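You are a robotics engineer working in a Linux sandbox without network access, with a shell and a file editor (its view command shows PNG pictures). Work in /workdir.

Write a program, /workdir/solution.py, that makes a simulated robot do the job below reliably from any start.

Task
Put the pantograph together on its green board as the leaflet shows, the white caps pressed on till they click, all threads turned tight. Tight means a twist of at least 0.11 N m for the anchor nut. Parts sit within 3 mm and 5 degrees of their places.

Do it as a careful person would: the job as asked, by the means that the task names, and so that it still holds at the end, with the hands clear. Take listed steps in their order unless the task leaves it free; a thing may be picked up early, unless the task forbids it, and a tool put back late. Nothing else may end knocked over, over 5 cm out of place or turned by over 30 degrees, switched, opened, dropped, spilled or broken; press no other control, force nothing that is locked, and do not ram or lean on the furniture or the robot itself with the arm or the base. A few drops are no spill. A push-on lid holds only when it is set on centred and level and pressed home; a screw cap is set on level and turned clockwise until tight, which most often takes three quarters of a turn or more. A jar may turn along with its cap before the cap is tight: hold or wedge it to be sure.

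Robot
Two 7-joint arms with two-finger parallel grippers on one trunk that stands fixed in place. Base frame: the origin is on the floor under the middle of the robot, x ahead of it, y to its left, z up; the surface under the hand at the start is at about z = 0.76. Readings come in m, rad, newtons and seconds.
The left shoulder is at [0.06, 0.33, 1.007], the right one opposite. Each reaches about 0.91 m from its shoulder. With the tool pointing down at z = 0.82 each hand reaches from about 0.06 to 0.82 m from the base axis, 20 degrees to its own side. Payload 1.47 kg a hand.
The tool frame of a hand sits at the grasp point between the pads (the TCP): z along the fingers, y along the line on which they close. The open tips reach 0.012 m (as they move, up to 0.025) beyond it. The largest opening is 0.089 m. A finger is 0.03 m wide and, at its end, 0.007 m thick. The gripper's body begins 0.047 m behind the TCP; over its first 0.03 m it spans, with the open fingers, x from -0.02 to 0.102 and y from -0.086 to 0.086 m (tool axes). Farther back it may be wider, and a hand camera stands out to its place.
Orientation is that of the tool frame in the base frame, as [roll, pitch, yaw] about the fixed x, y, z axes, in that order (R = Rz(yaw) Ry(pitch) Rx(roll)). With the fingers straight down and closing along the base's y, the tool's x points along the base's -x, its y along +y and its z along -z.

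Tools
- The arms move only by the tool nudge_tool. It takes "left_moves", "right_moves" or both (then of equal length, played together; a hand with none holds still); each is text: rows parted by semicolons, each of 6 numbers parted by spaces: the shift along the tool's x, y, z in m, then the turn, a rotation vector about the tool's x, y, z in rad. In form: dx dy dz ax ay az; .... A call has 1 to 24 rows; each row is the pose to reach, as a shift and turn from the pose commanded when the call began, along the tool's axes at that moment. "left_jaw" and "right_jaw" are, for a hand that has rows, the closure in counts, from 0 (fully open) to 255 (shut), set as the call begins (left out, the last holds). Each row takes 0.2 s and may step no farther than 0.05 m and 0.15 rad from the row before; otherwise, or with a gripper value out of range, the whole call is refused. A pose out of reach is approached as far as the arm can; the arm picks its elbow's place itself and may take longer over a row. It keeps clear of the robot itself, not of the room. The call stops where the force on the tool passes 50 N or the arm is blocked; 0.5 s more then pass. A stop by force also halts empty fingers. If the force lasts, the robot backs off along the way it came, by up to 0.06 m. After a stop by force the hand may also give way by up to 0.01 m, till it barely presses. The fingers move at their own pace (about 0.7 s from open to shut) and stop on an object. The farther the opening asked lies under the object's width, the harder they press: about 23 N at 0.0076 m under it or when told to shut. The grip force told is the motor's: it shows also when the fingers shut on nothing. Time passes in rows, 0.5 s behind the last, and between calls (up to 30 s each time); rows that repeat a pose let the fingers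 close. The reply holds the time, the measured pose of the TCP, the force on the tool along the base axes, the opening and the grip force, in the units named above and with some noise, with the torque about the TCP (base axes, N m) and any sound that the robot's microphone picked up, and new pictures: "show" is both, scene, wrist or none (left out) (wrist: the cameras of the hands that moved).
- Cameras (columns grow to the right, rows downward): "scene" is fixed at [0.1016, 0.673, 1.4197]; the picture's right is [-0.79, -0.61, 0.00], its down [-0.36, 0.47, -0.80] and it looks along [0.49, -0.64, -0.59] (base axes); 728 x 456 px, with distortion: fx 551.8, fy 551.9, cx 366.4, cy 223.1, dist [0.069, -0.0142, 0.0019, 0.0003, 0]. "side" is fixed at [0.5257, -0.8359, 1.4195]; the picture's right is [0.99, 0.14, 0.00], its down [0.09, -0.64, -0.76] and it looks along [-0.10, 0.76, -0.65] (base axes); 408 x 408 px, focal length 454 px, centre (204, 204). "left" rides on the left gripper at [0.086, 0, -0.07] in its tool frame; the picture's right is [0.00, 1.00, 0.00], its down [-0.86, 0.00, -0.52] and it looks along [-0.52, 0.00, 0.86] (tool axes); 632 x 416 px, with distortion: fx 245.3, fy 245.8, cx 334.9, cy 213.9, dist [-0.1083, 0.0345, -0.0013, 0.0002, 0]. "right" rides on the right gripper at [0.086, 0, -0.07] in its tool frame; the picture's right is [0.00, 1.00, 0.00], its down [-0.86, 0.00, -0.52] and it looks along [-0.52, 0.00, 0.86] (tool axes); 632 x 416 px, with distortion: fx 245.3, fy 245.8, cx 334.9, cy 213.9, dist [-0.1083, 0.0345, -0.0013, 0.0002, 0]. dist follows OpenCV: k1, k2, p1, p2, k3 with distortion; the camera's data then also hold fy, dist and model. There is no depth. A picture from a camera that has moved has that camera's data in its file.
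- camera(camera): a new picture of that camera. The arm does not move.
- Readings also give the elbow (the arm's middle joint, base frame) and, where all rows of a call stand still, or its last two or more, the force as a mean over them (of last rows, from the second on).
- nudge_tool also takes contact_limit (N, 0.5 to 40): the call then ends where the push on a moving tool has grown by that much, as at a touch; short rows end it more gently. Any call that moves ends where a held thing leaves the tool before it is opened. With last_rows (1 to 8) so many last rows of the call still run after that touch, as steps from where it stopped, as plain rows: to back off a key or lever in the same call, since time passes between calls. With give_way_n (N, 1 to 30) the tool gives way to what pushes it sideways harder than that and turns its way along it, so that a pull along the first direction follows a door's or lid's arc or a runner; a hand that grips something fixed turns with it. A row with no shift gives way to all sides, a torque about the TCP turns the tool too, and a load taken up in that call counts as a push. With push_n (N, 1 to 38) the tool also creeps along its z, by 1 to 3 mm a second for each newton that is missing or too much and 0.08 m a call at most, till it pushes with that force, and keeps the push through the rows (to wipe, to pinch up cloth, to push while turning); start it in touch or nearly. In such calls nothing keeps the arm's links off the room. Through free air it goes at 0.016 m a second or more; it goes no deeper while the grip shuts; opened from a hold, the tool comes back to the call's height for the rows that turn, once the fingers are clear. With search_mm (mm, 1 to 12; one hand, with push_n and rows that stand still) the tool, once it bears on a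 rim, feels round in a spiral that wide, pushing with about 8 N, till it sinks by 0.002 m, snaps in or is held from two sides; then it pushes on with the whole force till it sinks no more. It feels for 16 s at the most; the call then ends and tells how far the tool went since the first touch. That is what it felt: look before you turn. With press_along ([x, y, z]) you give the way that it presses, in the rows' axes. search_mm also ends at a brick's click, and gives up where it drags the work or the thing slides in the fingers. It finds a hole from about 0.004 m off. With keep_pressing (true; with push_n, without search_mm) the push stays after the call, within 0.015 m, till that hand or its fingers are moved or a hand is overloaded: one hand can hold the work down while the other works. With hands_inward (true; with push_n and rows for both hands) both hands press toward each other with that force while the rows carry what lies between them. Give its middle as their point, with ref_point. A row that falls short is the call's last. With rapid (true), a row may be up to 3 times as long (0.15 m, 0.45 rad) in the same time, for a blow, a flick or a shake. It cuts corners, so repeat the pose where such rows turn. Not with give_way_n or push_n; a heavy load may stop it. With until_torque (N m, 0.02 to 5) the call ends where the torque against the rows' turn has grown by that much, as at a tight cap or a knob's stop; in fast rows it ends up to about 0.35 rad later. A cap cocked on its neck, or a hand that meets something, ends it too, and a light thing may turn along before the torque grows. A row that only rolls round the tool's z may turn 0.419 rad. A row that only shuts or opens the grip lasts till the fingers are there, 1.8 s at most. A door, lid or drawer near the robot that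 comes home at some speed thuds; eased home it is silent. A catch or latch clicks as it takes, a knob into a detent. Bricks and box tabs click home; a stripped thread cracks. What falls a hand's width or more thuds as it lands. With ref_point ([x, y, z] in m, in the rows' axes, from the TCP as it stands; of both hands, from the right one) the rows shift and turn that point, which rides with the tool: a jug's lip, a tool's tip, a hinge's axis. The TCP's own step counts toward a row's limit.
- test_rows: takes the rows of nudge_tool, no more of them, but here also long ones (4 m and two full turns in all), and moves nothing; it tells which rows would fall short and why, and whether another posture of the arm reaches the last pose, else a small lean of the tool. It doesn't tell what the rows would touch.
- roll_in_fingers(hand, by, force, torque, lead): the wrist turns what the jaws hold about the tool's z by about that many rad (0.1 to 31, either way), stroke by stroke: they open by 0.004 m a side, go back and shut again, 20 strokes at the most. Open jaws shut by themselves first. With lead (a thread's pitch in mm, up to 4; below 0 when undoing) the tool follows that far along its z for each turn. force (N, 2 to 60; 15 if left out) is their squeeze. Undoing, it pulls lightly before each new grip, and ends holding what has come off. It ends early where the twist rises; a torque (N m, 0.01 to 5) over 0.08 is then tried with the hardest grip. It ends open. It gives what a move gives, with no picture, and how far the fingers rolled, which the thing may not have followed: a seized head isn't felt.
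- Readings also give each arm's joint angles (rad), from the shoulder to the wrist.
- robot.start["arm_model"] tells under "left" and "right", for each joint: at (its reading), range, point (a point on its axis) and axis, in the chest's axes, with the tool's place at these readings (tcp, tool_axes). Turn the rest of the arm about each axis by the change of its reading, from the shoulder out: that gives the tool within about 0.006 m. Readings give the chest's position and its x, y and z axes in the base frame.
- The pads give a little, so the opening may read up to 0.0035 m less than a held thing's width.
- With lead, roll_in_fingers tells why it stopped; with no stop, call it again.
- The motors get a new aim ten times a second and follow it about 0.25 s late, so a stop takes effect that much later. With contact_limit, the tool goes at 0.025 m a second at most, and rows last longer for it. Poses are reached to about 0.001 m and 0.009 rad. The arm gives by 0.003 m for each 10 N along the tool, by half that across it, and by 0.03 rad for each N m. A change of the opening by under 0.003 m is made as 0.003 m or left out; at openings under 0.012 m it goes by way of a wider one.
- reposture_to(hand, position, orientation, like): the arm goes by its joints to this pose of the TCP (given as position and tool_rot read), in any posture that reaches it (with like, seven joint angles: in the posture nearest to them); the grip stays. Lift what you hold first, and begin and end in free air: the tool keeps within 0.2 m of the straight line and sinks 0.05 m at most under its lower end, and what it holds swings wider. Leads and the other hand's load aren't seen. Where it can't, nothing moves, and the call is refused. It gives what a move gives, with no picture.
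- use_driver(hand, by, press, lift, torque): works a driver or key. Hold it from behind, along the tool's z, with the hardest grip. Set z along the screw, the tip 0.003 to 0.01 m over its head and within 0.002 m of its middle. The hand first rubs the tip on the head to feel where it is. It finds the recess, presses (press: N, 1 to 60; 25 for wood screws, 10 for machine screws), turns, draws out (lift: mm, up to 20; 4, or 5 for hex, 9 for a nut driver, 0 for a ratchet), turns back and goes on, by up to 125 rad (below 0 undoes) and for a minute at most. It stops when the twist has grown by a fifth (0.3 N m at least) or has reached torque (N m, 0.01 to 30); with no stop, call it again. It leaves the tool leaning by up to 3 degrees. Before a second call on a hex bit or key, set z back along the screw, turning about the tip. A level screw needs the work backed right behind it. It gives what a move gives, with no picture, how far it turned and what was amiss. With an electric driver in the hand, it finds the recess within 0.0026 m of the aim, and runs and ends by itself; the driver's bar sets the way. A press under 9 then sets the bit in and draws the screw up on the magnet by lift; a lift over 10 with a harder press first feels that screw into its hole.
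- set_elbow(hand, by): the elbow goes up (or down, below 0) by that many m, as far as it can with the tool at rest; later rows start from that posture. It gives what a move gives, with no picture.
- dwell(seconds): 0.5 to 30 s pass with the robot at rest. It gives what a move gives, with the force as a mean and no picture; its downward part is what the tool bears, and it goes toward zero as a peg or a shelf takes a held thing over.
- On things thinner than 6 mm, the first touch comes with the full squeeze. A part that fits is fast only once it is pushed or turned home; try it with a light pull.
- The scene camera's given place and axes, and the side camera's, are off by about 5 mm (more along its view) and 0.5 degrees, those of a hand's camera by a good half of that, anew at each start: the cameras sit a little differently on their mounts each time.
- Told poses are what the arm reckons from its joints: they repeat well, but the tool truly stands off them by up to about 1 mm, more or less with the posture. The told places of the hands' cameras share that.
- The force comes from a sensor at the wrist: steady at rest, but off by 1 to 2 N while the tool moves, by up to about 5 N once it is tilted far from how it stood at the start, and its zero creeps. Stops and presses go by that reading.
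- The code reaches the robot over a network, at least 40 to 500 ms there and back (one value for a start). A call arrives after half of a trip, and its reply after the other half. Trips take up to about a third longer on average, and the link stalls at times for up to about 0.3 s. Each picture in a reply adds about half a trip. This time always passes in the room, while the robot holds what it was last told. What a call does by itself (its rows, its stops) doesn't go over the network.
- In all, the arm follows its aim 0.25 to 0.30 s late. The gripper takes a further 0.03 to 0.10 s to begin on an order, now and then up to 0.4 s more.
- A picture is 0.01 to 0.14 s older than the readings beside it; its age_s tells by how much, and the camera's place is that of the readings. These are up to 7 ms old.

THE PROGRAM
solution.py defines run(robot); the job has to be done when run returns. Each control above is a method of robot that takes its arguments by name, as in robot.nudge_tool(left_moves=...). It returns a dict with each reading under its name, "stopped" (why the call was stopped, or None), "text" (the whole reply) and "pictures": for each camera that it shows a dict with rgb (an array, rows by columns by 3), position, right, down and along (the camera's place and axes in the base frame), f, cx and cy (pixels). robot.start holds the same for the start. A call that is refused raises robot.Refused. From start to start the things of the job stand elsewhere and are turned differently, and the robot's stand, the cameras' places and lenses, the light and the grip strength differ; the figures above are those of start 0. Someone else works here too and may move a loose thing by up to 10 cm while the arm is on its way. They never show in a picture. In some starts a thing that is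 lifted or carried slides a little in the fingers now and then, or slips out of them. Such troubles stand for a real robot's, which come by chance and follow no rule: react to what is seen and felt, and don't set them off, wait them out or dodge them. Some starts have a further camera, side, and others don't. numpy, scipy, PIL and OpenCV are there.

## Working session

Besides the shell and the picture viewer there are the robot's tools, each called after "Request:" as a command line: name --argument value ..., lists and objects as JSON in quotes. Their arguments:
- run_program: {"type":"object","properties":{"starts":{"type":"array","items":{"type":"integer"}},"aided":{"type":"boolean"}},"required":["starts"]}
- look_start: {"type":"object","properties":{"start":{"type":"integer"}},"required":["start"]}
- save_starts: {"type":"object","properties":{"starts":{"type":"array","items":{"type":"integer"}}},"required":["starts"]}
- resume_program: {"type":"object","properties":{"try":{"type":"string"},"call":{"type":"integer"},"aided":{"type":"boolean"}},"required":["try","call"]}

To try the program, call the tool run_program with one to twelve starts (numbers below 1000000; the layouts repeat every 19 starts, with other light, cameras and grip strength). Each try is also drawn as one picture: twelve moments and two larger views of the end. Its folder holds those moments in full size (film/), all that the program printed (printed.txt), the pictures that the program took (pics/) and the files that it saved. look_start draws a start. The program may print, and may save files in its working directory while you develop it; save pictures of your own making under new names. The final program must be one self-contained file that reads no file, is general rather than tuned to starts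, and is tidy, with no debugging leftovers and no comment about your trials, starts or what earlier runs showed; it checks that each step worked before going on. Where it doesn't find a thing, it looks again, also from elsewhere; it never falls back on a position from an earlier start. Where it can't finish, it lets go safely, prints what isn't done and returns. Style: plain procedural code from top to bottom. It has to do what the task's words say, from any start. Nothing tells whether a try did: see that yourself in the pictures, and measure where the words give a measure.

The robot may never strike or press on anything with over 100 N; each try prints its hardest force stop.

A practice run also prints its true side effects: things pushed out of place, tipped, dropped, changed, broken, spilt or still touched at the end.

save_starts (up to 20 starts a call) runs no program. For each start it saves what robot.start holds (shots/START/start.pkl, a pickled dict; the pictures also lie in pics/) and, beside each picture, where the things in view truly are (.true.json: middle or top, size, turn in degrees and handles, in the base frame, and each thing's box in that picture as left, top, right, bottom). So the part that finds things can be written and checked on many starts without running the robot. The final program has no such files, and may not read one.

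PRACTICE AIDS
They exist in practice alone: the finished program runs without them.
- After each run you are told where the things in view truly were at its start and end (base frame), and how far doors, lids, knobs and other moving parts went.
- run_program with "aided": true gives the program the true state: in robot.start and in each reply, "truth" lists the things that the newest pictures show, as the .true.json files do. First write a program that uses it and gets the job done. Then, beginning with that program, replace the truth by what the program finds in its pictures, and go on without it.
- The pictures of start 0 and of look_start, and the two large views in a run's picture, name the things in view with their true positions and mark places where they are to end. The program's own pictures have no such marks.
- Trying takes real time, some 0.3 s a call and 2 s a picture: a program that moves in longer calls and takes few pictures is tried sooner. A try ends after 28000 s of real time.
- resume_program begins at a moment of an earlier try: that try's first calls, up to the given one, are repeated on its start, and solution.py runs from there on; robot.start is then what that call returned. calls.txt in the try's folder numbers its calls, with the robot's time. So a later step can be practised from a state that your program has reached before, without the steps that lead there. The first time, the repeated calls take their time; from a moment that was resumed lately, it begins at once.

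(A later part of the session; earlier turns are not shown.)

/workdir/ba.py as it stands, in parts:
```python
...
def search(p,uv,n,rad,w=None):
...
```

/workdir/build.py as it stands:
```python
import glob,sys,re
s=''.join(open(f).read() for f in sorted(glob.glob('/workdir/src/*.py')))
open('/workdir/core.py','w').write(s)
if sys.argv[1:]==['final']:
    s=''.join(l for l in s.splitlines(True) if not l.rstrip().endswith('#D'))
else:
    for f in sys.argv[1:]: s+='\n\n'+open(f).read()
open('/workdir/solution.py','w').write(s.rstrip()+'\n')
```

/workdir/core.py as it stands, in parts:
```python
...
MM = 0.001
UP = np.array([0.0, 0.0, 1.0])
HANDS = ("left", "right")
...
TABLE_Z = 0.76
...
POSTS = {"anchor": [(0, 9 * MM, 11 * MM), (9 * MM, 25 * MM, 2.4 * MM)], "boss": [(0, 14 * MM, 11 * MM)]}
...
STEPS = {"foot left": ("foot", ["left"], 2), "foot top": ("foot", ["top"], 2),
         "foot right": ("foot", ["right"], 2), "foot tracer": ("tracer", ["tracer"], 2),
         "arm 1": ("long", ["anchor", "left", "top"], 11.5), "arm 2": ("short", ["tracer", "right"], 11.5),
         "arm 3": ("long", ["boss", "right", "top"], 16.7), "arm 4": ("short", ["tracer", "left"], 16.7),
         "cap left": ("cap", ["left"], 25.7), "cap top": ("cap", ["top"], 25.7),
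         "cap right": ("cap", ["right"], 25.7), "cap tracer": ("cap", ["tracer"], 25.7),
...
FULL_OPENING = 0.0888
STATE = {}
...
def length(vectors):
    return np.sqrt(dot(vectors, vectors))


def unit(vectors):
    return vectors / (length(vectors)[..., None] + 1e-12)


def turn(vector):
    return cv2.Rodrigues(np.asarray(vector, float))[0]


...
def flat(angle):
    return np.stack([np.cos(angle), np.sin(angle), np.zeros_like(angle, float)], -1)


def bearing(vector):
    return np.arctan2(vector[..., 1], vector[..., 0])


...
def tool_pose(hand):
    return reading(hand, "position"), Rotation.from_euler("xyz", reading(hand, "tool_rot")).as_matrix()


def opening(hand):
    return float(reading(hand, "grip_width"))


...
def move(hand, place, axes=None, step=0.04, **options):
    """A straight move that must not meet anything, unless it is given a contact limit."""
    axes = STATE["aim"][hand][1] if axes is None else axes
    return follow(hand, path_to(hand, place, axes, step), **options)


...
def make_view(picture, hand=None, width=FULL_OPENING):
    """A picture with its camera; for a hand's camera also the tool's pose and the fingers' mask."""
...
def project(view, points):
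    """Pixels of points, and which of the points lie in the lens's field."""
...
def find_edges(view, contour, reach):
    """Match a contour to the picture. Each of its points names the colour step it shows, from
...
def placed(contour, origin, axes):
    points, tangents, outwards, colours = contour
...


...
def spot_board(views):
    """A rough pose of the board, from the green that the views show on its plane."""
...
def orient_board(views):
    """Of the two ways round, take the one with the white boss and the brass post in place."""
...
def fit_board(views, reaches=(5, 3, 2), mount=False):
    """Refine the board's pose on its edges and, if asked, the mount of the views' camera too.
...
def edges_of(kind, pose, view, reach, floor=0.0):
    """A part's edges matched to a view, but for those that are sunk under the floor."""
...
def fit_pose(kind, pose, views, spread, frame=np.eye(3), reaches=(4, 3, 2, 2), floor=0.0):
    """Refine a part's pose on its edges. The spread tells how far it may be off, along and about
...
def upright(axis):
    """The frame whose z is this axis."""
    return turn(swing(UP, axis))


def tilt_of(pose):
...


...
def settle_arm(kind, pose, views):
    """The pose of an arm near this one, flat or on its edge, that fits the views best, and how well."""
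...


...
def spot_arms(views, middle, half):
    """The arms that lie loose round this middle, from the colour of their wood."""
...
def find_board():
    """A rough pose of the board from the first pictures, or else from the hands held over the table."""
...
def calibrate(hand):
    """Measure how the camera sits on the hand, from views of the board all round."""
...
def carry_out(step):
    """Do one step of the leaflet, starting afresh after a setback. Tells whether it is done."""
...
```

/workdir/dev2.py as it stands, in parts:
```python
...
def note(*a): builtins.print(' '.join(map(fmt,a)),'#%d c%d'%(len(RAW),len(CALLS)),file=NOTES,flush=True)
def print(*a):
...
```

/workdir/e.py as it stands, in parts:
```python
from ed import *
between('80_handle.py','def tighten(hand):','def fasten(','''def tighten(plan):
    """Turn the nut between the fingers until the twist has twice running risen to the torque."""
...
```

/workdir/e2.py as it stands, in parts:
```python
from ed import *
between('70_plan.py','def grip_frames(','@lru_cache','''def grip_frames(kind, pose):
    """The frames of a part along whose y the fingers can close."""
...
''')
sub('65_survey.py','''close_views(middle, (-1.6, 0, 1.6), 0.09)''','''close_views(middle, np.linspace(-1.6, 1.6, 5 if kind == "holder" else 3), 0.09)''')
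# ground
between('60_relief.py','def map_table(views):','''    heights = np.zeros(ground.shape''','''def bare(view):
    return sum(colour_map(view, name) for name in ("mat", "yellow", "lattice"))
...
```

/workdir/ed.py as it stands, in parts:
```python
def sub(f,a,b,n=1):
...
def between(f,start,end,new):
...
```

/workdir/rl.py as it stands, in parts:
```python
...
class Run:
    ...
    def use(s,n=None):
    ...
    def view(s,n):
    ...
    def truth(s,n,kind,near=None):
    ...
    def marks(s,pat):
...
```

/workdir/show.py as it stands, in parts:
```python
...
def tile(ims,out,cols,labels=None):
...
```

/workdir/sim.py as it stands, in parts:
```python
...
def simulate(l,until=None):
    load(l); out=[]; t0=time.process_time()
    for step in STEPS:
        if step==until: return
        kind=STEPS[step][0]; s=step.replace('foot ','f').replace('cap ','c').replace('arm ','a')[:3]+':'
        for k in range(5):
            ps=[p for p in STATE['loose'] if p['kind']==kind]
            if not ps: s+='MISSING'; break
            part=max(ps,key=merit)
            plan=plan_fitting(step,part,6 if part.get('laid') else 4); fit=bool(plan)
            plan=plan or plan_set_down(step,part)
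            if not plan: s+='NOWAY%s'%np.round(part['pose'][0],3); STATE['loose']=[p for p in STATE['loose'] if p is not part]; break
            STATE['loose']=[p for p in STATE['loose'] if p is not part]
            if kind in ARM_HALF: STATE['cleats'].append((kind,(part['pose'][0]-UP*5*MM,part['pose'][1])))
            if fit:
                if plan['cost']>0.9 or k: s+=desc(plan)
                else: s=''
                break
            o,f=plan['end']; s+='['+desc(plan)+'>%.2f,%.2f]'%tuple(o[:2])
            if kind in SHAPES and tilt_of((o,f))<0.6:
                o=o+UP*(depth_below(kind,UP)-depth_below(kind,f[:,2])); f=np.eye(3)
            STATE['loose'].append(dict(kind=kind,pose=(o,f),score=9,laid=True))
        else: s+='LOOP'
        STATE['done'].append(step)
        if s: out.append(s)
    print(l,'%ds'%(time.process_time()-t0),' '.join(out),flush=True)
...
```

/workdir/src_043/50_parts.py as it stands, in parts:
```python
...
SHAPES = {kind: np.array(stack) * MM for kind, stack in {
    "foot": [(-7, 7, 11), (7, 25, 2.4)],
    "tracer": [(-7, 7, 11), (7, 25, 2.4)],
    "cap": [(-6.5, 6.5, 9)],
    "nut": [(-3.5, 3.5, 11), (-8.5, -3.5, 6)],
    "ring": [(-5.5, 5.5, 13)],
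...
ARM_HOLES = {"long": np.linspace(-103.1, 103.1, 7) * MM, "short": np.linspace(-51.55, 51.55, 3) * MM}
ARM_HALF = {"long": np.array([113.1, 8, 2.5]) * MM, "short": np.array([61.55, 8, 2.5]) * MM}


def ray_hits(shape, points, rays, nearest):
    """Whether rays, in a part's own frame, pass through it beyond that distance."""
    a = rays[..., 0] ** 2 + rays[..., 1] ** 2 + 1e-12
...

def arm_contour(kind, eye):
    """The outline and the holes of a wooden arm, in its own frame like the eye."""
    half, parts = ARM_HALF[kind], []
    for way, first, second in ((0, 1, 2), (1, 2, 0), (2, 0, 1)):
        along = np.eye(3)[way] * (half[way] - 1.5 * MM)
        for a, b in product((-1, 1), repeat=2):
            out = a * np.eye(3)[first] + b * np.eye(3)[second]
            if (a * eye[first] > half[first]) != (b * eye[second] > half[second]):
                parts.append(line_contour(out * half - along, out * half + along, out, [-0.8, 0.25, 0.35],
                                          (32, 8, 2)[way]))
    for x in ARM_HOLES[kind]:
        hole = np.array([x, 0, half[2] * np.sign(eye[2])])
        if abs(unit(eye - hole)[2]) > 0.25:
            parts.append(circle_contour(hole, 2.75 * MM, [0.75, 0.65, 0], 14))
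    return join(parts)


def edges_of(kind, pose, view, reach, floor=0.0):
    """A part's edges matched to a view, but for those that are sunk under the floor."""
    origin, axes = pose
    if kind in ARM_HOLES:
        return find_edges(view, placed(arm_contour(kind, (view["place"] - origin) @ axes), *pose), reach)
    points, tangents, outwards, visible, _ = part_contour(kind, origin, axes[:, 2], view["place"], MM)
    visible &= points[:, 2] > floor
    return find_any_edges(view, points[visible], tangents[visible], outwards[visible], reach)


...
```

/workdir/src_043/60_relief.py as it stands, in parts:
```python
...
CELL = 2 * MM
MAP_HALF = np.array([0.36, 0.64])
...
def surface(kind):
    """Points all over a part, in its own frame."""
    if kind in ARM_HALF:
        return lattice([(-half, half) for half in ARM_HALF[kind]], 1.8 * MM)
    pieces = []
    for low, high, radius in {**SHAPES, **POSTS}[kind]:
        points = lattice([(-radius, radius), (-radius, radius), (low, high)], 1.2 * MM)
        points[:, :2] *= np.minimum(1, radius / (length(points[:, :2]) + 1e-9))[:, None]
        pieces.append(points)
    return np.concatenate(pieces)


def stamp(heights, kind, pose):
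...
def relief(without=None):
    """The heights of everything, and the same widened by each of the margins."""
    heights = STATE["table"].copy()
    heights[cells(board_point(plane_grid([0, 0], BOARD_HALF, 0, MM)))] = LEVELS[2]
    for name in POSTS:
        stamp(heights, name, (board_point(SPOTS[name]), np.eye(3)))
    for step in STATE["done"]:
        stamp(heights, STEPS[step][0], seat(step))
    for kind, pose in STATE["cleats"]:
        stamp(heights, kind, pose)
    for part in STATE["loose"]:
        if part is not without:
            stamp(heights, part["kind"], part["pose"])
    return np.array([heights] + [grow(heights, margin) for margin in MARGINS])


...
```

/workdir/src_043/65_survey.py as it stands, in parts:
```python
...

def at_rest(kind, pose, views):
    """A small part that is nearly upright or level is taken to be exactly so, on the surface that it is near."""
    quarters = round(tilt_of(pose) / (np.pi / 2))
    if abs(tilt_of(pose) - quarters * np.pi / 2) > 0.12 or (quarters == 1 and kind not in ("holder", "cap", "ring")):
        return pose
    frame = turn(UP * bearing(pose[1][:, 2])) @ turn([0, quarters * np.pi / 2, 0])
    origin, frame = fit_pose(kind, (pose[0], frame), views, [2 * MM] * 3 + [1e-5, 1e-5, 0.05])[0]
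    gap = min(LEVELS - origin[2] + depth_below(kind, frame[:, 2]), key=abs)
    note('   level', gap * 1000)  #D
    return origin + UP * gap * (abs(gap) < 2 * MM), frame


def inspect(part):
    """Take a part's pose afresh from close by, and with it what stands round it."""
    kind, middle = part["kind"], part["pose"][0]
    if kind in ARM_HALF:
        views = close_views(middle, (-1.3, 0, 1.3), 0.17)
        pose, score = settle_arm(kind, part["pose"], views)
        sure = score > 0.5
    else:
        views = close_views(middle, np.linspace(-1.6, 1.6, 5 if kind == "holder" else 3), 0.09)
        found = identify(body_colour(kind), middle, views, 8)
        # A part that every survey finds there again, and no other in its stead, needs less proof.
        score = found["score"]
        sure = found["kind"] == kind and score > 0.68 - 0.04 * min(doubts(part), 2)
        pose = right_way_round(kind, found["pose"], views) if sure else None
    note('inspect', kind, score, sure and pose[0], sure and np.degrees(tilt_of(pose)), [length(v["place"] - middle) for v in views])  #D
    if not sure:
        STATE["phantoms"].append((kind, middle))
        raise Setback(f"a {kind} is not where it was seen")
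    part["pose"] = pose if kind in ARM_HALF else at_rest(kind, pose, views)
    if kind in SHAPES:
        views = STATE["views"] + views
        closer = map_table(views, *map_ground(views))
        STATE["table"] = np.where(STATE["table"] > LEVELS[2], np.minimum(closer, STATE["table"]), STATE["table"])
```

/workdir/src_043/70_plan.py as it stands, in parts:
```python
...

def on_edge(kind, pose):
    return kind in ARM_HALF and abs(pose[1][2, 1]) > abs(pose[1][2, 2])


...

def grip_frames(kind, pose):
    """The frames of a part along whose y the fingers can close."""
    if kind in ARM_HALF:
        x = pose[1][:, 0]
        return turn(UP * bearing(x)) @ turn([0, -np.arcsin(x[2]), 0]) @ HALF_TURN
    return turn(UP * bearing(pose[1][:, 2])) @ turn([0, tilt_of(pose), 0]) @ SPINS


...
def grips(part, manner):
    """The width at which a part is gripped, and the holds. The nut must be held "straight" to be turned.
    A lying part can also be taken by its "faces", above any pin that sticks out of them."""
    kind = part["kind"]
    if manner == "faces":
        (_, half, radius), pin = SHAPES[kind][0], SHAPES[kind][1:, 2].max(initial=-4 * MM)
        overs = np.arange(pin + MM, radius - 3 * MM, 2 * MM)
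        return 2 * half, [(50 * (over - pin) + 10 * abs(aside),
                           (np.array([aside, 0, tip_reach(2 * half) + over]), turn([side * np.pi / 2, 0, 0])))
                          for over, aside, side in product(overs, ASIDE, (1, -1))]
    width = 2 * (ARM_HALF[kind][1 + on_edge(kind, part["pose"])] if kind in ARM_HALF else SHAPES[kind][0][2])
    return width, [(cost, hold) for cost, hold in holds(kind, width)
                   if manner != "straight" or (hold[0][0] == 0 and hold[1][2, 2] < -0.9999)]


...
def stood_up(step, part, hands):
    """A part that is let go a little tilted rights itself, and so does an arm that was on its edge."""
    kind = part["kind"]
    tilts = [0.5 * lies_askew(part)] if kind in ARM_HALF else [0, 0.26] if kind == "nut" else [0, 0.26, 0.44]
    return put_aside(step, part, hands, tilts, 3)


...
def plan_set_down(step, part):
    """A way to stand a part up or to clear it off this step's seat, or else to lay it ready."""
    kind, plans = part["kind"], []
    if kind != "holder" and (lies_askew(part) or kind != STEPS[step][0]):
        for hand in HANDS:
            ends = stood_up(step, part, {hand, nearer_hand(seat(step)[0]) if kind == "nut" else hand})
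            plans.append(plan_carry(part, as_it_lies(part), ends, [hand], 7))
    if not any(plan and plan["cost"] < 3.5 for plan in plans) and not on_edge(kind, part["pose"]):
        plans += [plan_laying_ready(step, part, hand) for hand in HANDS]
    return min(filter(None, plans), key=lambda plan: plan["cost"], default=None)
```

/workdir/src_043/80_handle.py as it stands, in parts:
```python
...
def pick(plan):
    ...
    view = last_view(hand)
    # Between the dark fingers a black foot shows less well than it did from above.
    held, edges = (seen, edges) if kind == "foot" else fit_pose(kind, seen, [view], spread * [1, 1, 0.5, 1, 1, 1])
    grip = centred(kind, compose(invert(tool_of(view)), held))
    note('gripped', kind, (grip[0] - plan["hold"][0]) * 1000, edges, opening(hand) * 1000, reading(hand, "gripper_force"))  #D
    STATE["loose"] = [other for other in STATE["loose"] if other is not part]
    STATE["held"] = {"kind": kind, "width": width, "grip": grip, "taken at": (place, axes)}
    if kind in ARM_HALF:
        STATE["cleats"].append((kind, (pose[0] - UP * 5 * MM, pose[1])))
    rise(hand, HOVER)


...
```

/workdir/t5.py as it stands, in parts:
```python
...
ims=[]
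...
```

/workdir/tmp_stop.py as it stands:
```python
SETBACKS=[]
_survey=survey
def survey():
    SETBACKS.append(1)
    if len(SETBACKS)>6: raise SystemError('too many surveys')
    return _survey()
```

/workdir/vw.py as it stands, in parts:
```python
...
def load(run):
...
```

View /workdir/v/a.png

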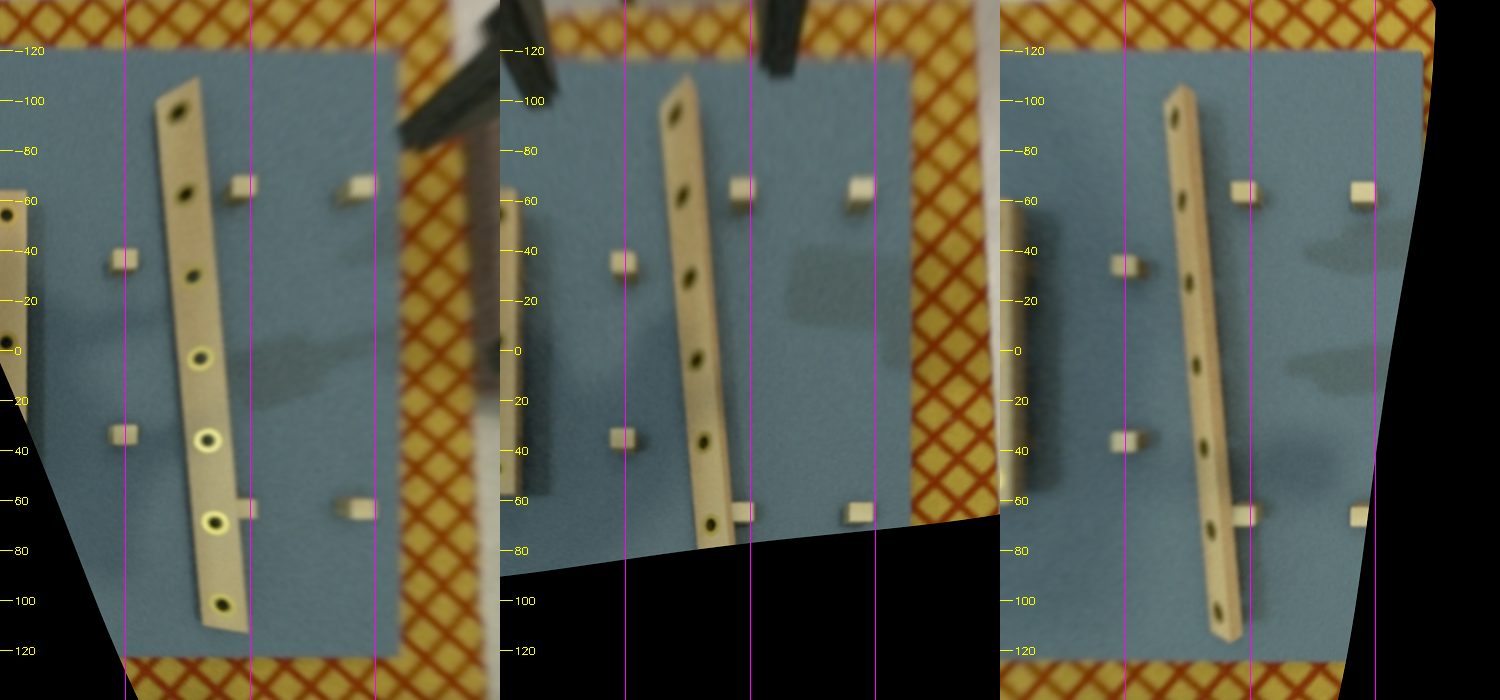

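```bash
cd /workdir && cat > cl2.py <<'E'
from off import *
import json,glob,sys
from vw import overlay
def pview(f,w=0.04):
    p=json.load(open(f[:-4]+'.json')); p['rgb']=cv2.imread(f)[:,:,::-1]
    return make_view(p,f.split('_')[-1][:-4],w)
STATE.update(mount={h:np.zeros(6) for h in HANDS},done=[])
P='runs/044_start108/pics/'
fs=sorted(glob.glob(P+'*_left.png'))
cal=[pview(f,FULL_OPENING) for f in fs if 0<int(f.split('/')[-1][:3])][:8]
print([f.split('/')[-1] for f in fs[:12]])
spot_board(cal); orient_board(cal); print(fit_board(cal,(12,9,6,4,3,2,2),mount=True),STATE['mount']['left']*1000,STATE['board'][0])
views=[pview(P+'%d_left.png'%n) for n in (640,641,642)]
pose=(np.array([0.679,0.374,0.773]),turn(UP*np.radians(2)))
for roll in (0,np.pi/4,np.pi/2,-np.pi/4):
    p,e=fit_pose('long',(pose[0],pose[1]@turn([roll,0,0])),views,[5*MM]*3+[0.1]*3,reaches=(6,5,4,3,2,2))
    print(np.degrees(roll),p[0]*1000,np.degrees(np.arctan2(p[1][2,1],p[1][2,2])),np.degrees(np.arcsin(p[1][2,0])),e)
E
python3 cl2.py; cat ed.py
```

```text
['000_left.png', '022_left.png', '023_left.png', '025_left.png', '029_left.png', '031_left.png', '032_left.png', '034_left.png', '035_left.png', '039_left.png', '040_left.png', '041_left.png']
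0.9809679173463839 [-1.72  2.22 -8.83 -2.37  3.15 -0.66] [0.66 0.07 0.77]
0.0 [677.69 371.78 773.03] 33.59377161850406 0.05234332293199074 0.8364845058528734
45.0 [677.68 371.78 773.01] 34.19196513149191 0.05670684856560588 0.8356326557714602
90.0 [676.54 373.27 770.03] 63.34865934606498 -0.008967479310044397 0.4883053568162102
-45.0 [677.71 371.77 773.03] 32.452528397172486 0.02990048762509464 0.8314532890111315
def sub(f,a,b,n=1):
    s=open('/workdir/src/'+f).read(); assert a in s,(f,a); assert n==0 or s.count(a)==1,('many',f,a); open('/workdir/src/'+f,'w').write(s.replace(a,b))
def between(f,start,end,new):
    s=open('/workdir/src/'+f).read(); i=s.index(start); j=s.index(end,i) if end else len(s); open('/workdir/src/'+f,'w').write(s[:i]+new+s[j:])
```

```bash
cd /workdir && cat runs/04[0-3]_*/notes.txt | grep "^inspect \(long\|short\)" | awk '{print $7}' | sort -n | awk '{a[NR]=$1} END{print NR; for(i=NR-14;i<=NR;i++) printf "%s ",a[i]; print ""; print a[int(NR/2)]}'; cat runs/04[0-3]_*/notes.txt | grep "^!!" | grep -v "cpu\|put together\|keeps its" | sed 's/#.*//' | sort | uniq -c | sort -rn | head -30
```

```text
97
0.88 0.92 0.92 0.93 0.93 1.01 1.03 1.05 1.08 1.08 1.34 1.41 1.61 2.03 2.51 
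0.40
      2 !! nut: a nut is not where it was seen 
      2 !! foot left: a part slipped out of the right hand 
      1 !! ring: a part slipped out of the right hand 
      1 !! nut: no nut is in sight 
      1 !! holder: something is in the way beside a holder 
      1 !! foot tracer: a part slipped out of the right hand 
      1 !! foot top: a part slipped out of the right hand 
      1 !! foot right: something is in the way beside a foot 
      1 !! cap tracer: a cap is not where it was seen 
      1 !! cap tracer: a cap has moved 
      1 !! cap top: a cap is not where it was seen 
      1 !! cap right: a cap has moved 
```

```bash
cd /workdir && python3 - <<'E'
from ed import *
between('70_plan.py','def on_edge(','def grip_frames','''def roll_of(pose):
    """How far an arm is rolled about its length from lying flat."""
    return np.arctan2(abs(pose[1][2, 1]), abs(pose[1][2, 2]))


def lies_askew(part):
    """Whether an arm is not flat, or a small part not upright. The holder can't stand at all."""
    kind, pose = part["kind"], part["pose"]
    return roll_of(pose) > 0.09 if kind in ARM_HALF else kind == "holder" or tilt_of(pose) > 0.01


''')
sub('70_plan.py','''    width = 2 * (ARM_HALF[kind][1 + on_edge(kind, part["pose"])] if kind in ARM_HALF else SHAPES[kind][0][2])
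''','''    if kind in ARM_HALF:
        width = round(2 * ARM_HALF[kind][1:] @ flat(roll_of(part["pose"]) * lies_askew(part))[:2], 3)
    else:
        width = 2 * SHAPES[kind][0][2]
''')
sub('70_plan.py','''    tilts = [0.5 * lies_askew(part)] if kind in ARM_HALF else [0, 0.26] if kind == "nut" else [0, 0.26, 0.44]
''','''    if kind in ARM_HALF:
        tilts = [0.5 * (roll_of(part["pose"]) > 1.2)]
    else:
        tilts = [0, 0.26] if kind == "nut" else [0, 0.26, 0.44]
''')
sub('70_plan.py','''and not on_edge(kind, part["pose"]):''','''and not (kind in ARM_HALF and lies_askew(part)):''')
sub('50_parts.py','''ARM_HALF = {"long": np.array([113.1, 8, 2.5]) * MM, "short": np.array([61.55, 8, 2.5]) * MM}
''','''ARM_HALF = {"long": np.array([113.1, 8, 2.5]) * MM, "short": np.array([61.55, 8, 2.5]) * MM}
# A loose arm lies on two cleats. This is one of them, and how far out it stands as a share of half the arm.
CLEAT = [(-10 * MM, -2.5 * MM, 7.5 * MM)]
CLEAT_AT = 0.6
''')
sub('60_relief.py','{**SHAPES, **POSTS}[kind]','{**SHAPES, **POSTS, "cleat": CLEAT}[kind]')
sub('60_relief.py','''    for kind, pose in STATE["cleats"]:
        stamp(heights, kind, pose)
''','''    for point in STATE["cleats"]:
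        stamp(heights, "cleat", (point, np.eye(3)))
''')
sub('80_handle.py','''        STATE["cleats"].append((kind, (pose[0] - UP * 5 * MM, pose[1])))
''','''        STATE["cleats"] += [pose[0] + side * CLEAT_AT * ARM_HALF[kind][0] * pose[1][:, 0] for side in (-1, 1)]
''')
s=open('sim.py').read().replace("STATE['cleats'].append((kind,(part['pose'][0]-UP*5*MM,part['pose'][1])))","STATE['cleats']+=[part['pose'][0]+e*0.6*ARM_HALF[kind][0]*part['pose'][1][:,0] for e in (-1,1)]"); open('sim.py','w').write(s)
E
grep -n "on_edge" src/*; cat > tmp_res.py <<'E'
_begin=begin
def begin(robot):
    _begin(robot)
    for kind,x,y in (('long',0.677,0.441),('long',0.674,0.391),('short',0.671,0.341)):
        STATE["cleats"]+=[np.array([x,y,0.776])+s*0.6*ARM_HALF[kind][0]*flat(np.radians(-3)) for s in (-1,1)]
    STATE["done"]=list(STEPS)[:6]
def assemble():
    move('left',tool_pose('left')[0]*[1,1,0]+UP*0.95)
    STATE["board"]=np.array([0.661,0.071,0.772]),turn(UP*np.radians(4))
    STATE["home"] = STATE["board"][0]
    STATE["table"] = np.full((2 * MAP_HALF / CELL).round().astype(int), TABLE_Z, np.float32)
    for hand in ("right", "left"):
        calibrate(hand)
    for step in list(STEPS)[6:8]:
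        if not carry_out(step):
            return
        STATE["done"].append(step)
E
python3 build.py dev2.py tmp_stop.py tmp_res.py; ls lay | wc -l
```

```text
18
```

Request:
resume_program --try "044_start108" --call 153 --aided true

```text
start 108: the program ran to its end; ended at 1085 s after 153 calls; force stops 0; side effects: none; picture: runs/045_start108/film.png
truly, at the start (base frame, m): setting board middle [0.661, 0.071, 0.778], turned -86.0 degrees; pivot foot middle [0.763, -0.175, 0.782], turned 14.0 degrees; pivot foot middle [0.55, -0.195, 0.782], turned 122.0 degrees; pivot foot middle [0.678, -0.294, 0.782], turned -15.0 degrees; tracer foot middle [0.809, -0.162, 0.782], turned -108.0 degrees; long arm middle [0.677, 0.441, 0.776], turned -3.0 degrees; long arm middle [0.674, 0.391, 0.776], turned -3.0 degrees; short arm middle [0.671, 0.341, 0.776], turned -3.0 degrees; short arm middle [0.669, 0.291, 0.776], turned -3.0 degrees; lead holder middle [0.528, -0.145, 0.767], turned -16.0 degrees; ring weight middle [0.63, -0.134, 0.771], turned -73.0 degrees; pivot cap middle [0.757, -0.262, 0.772], turned -72.0 degrees; pivot cap middle [0.641, -0.2, 0.772], turned -18.0 degrees; pivot cap middle [0.541, -0.259, 0.772], turned 163.0 degrees; pivot cap middle [0.633, -0.242, 0.772], turned 96.0 degrees; anchor nut middle [0.717, -0.202, 0.772], turned -131.0 degrees
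truly, at the end (base frame, m): setting board middle [0.661, 0.071, 0.778], turned -86.0 degrees; pivot foot middle [0.659, 0.136, 0.783], turned 54.0 degrees; pivot foot middle [0.744, 0.077, 0.783], turned 154.0 degrees; pivot foot middle [0.669, 0.006, 0.783], turned 19.0 degrees; tracer foot middle [0.584, 0.065, 0.783], turned -93.0 degrees; long arm middle [0.669, 0.006, 0.789], turned -137.0 degrees; long arm middle [0.659, 0.136, 0.783], turned -35.0 degrees; short arm middle [0.626, 0.036, 0.783], turned -35.0 degrees; short arm middle [0.621, 0.1, 0.788], turned 43.0 degrees; lead holder middle [0.528, -0.145, 0.767], turned -16.0 degrees; ring weight middle [0.63, -0.134, 0.771], turned -73.0 degrees; pivot cap middle [0.757, -0.262, 0.772], turned -72.0 degrees; pivot cap middle [0.641, -0.2, 0.772], turned -18.0 degrees; pivot cap middle [0.541, -0.259, 0.772], turned 163.0 degrees; pivot cap middle [0.633, -0.242, 0.772], turned 96.0 degrees; anchor nut middle [0.717, -0.202, 0.772], turned -131.0 degrees
arm 3: the fingers did not close on a long
Not done: cap left, cap top, cap right, cap tracer, nut, holder, ring.
cpu 73 wall 287 sim 1084.8 pictures 98 calls 153
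```

```bash
cd /workdir && cut -c1-210 runs/045_start108/notes.txt | grep -v "blobs\|  found\|board\|in hand"
```

```text
calibrated right 0.91 [3.5 0.3 -3.7 -2.1 1.9 3.3] [0.661 0.071 0.772] #8 c13
calibrated left 0.84 [-1.5 1.4 -8.6 -4.4 2.8 -0.9] [0.661 0.07 0.772] #16 c24
  arm long [0.678 0.372 0.773] 0.56 0.84 #32 c44
  arm short [0.669 0.29 0.777] 0.66 0.80 #32 c44
inspect long 0.84 [0.678 0.372 0.772] 33.80 [0.18 0.18 0.18] #35 c48
SET DOWN arm 3 left 0.27 [0.0 0.0 20.5] 0.00 [0.693 0.179 0.774] 0.00 2.70 #35 c48
hover long [0.7 -0.1 0.4] 0.88 #36 c49
!! arm 3: the fingers did not close on a long #36 c51
  arm long [0.678 0.372 0.778] 0.49 0.43 #52 c73
  arm short [0.669 0.29 0.777] 0.65 0.78 #52 c73
  arm long [0.678 0.371 0.775] 0.49 0.56 #68 c92
  arm short [0.669 0.29 0.777] 0.64 0.80 #68 c92
inspect long 0.59 [0.677 0.371 0.774] 89.41 [0.18 0.18 0.18] #71 c95
SET DOWN arm 3 left 1.38 [-30.0 0.0 19.1] 0.00 [0.569 0.367 0.774] 28.65 4.54 #71 c95
hover long [0.8 -0.3 0.0] 0.97 #72 c96
gripped long [-0.6 0.0 -0.1] 0.96 4.70 26.7 #73 c98
inspect long 0.75 [0.564 0.366 0.768] 2.18 [0.18 0.18 0.18] #76 c108
PLAN arm 3 left 0.87 [0.0 0.0 24.0] 0.18 43.37 0.00 953.30 #76 c108
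hover long [-0.2 -0.1 0.2] 0.82 #77 c110
gripped long [-0.7 0.3 -0.9] 0.90 16.00 27.2 #78 c112
   touch [0.5 0.3 1.1] [-0.1 -0.1 0.6] #80 c117
check arm 3 [[0.0 -0.6 0.8] [-0.2 -0.4 0.2]] 0.33 0.77 0.82 #83 c123
inspect short 0.78 [0.669 0.29 0.777] 6.52 [0.18 0.18 0.18] #86 c126
SET DOWN arm 4 left 0.17 [0.0 0.0 20.5] 0.00 [0.669 0.291 0.768] 0.00 2.70 #86 c126
hover short [-0.1 0.2 -0.2] 0.85 #87 c127
gripped short [-0.4 -0.0 0.4] 0.74 16.00 27.8 #88 c129
inspect short 0.76 [0.668 0.29 0.777] 2.06 [0.18 0.18 0.18] #91 c138
PLAN arm 4 left 0.04 [0.0 0.0 19.5] 0.00 43.33 0.00 1042.50 #91 c138
hover short [-0.2 0.1 0.0] 0.82 #92 c139
gripped short [-0.2 0.2 -0.5] 0.74 16.00 27.7 #93 c141
   touch [0.2 1.1 0.5] [0.4 0.6 1.2] #95 c145
check arm 4 [[-0.5 -0.2 -0.3] [-0.5 -0.2 0.0]] 0.94 0.74 0.87 #98 c151
!! Not done: cap left, cap top, cap right, cap tracer, nut, holder, ring. #98 c153
!! cpu 73 wall 287 sim 1084.80 pictures 98 calls 153 #98 c153
```

```bash
cd /workdir && cat > cl3.py <<'E'
from rl import *
R=Run(45,108); ims=[]
for ns,kind,p in (((69,70,71),'long',[0.677,0.371,0.774]),((84,85,86),'short',[0.669,0.29,0.777])):
    R.use(ns[0]); views=[R.view(n) for n in ns]
    pose,e=settle_arm(kind,(np.array(p),turn(UP*np.radians(2 if kind=='long' else -3))),views); print(pose[0],np.degrees(roll_of(pose)),e)
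    for v in views:
        im=cv2.resize(pic(v,0.6),None,fx=2,fy=2,interpolation=cv2.INTER_CUBIC)
        P,N,off,size,found=edges_of(kind,pose,v,2); px=project(v,P)[0]
        for q,o,s,f in zip(px,off,size,found):
            cv2.circle(im,tuple(((q+0.5)*2-0.5).round().astype(int)),1,(255,0,255) if f and abs(o/s)<0.8 else (0,255,255) if f else (0,0,255),-1)
        c=(project(v,pose[0])[0]*2).astype(int); im=np.pad(im,((250,250),(250,250),(0,0)))[c[1]:c[1]+500,c[0]:c[0]+500]
        ims.append(np.ascontiguousarray(im[::-1,::-1]))
tile(ims,'v/a.png',3)
E
python3 cl3.py
```

```text
[0.68 0.37 0.77] 89.36827636388942 0.5941035591902485
[0.67 0.29 0.78] 6.349037275086718 0.7777365659559321
```

View /workdir/v/a.png

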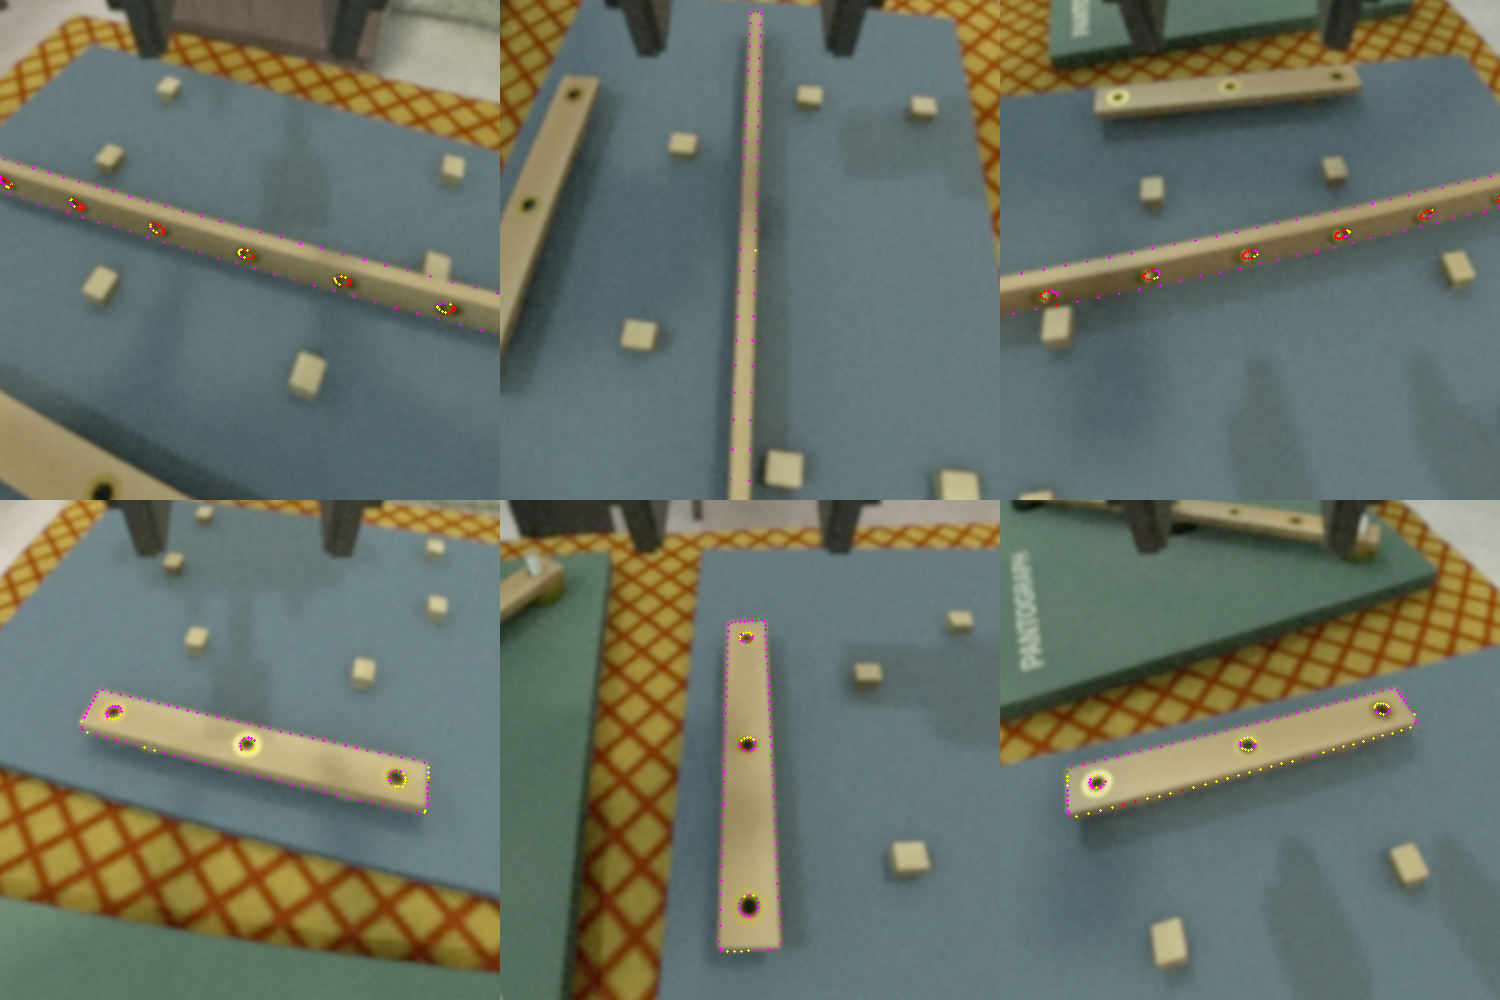

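```bash
cd /workdir && python3 - <<'E'
from ed import *
sub('70_plan.py','''def roll_of(pose):
    """How far an arm is rolled about its length from lying flat."""
    return np.arctan2(abs(pose[1][2, 1]), abs(pose[1][2, 2]))


''','')
sub('50_parts.py','''def arm_contour(kind, eye):
    """The outline and the holes of a wooden arm, in its own frame like the eye."""
''','''def roll_of(pose):
    """How far an arm is rolled about its length from lying flat."""
    return np.arctan2(abs(pose[1][2, 1]), abs(pose[1][2, 2]))


def arm_contour(kind, eye, roll=0.0):
    """The outline and the holes of a wooden arm, in its own frame like the eye.
    The holes of an arm that stands on its edge don't show dark."""
''')
sub('50_parts.py','''        if abs(unit(eye - hole)[2]) > 0.25:''','''        if abs(unit(eye - hole)[2]) > 0.25 and roll < ON_EDGE:''')
sub('50_parts.py','''        return find_edges(view, placed(arm_contour(kind, (view["place"] - origin) @ axes), *pose), reach)
''','''        return find_edges(view, placed(arm_contour(kind, (view["place"] - origin) @ axes, roll_of(pose)), *pose), reach)
''')
sub('50_parts.py','''CLEAT_AT = 0.6
''','''CLEAT_AT = 0.6
# Rolled further than this about its length, an arm does not fall flat by itself.
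ON_EDGE = 1.2
''')
sub('70_plan.py','roll_of(part["pose"]) > 1.2','roll_of(part["pose"]) > ON_EDGE')
sub('65_survey.py','''    """A small part that is nearly upright or level is taken to be exactly so, on the surface that it is near."""
''','''    """A small part that is nearly upright or level is taken to be exactly so, on the surface that it is near.
    An arm that is nearly flat is taken to be flat, as the fingers will square it."""
    if kind in ARM_HALF:
        frame = grip_frames(kind, pose)[0]
        flat_pose = fit_pose(kind, (pose[0], frame), views, [2 * MM] * 3 + [1e-5, 0.02, 0.02], frame)[0]
        return flat_pose if roll_of(pose) < 0.2 else pose
''')
sub('65_survey.py','''pose if kind in ARM_HALF else at_rest(kind, pose, views)''','''at_rest(kind, pose, views)''')
E
cat >> cl3.py <<'E'
R.use(52)
for ns in (range(37,53),range(53,69)):
    views=[R.view(n) for n in ns]; STATE['done']=list(STEPS)[:6]
    print([(a['kind'],a['pose'][0]*1000,round(np.degrees(roll_of(a['pose']))),round(a['score'],2)) for a in spot_arms(views,STATE['home'],[0.26,0.52])])
R.use(84); views=[R.view(n) for n in (84,85,86)]
pose,e=settle_arm('short',(np.array([0.669,0.29,0.777]),turn(UP*np.radians(-3))),views); p=at_rest('short',pose,views); print(pose[0]*1000,p[0]*1000,p[1],R.truth(84,'short',p[0])['centre'])
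E
python3 cl3.py; python3 unused.py
```

```text
[0.68 0.37 0.77] 89.47095315490535 0.9084984460878152
[0.67 0.29 0.78] 6.349037275086718 0.7777365659559321
[('long', array([678.08, 371.54, 774.37]), 89, np.float64(1.28)), ('short', array([669.09, 289.99, 777.23]), 1, np.float64(1.43))]
[('long', array([677.96, 370.79, 775.36]), 85, np.float64(1.24)), ('short', array([668.92, 289.78, 777.08]), 0, np.float64(1.44))]
[668.98 289.74 777.1 ] [668.9  289.81 776.81] [[ 1.    0.05  0.  ]
 [-0.05  1.   -0.  ]
 [-0.    0.    1.  ]] [0.669, 0.291, 0.776]
unused run
  no doc run
1983 lines; longest [(118, 1890), (119, 525), (119, 1145), (119, 1171), (120, 295), (120, 767), (120, 1316), (120, 1331)]
{'clicked', 'robot', 'table', 'phantoms', 'working', 'held', 'surveys', 'setbacks', 'loose', 'done', 'cleats', 'shunned', 'views', 'home', 'mount', 'tare', 'arm', 'aim', 'reply', 'tint', 'board'}
```

```bash
cd /workdir && cat > cl4.py <<'E'
from rl import *
import re
out=[]
for d in sorted(glob.glob('runs/04[23]_*')):
    R=Run(int(d[5:8]),int(d.split('start')[1]))
    for n,l in R.marks('^inspect (long|short)'):
        kind=l.split()[1]; p=np.array([float(x) for x in re.search(r'\[(.*?)\]',l).group(1).split()])
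        R.use(n); views=[R.view(k) for k in (n-2,n-1,n)]; part=min([q for q in STATE['loose'] if q['kind']==kind],key=lambda q:length(q['pose'][0]-p)); pose=part['pose']
        axes=turn(UP*bearing(pose[1][:,0]))
        f=[fit_pose(kind,(pose[0],axes@turn([r,0,0])),views,[5*MM]*3+[0.1]*3,reaches=(6,5,4,3,2,2)) for r in (0,np.pi/2)]
        out.append((f[0][1],f[1][1],np.degrees(roll_of(f[1][0]))))
out=np.array(out); print(len(out),out[:,0].min(),out[out[:,2]>12][:,1].max(),(out[:,0]-out[:,1])[out[:,2]>12].min())
E
python3 cl4.py
cat > tmp_drop.py <<'E'
import random
DROPS={}
_cross=cross_over
_follow=follow
WHICH=('long','short'); LAST=8
def follow(hand,poses,width=None,rest=0,**o):
    step=next((s for s in STEPS if s not in STATE['done']),None)
    if DROPS.get('armed') and STATE['held'] and STATE['held']['kind'] in WHICH and step not in DROPS and len(poses)>5:
        DROPS[step]=1; rnd=random.Random(int(STATE['home'][0]*1e6)+len(DROPS))
        k=rnd.randrange(1,len(poses)-1)
        _follow(hand,poses[:k]); note('DROP',step,k,len(poses),tool_pose(hand)[0]*1000)
        _follow(hand,poses[k:k+3],opening(hand)+7*MM)
    return _follow(hand,poses,width,rest,**o)
def cross_over(*a,**k):
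    DROPS['armed']=True
    try: return _cross(*a,**k)
    finally: DROPS['armed']=False
def assemble():
    find_board()
    for hand in ("right", "left"):
        calibrate(hand)
    for step in list(STEPS)[:LAST]:
        if not carry_out(step):
            return
        STATE["done"].append(step)
E
sed 's/>6/>14/' tmp_stop.py > tmp_stop2.py; python3 build.py dev2.py tmp_stop2.py tmp_drop.py
```

```text
65 0.7365117736237147 0.5898967696522442 0.22268281994811334
```

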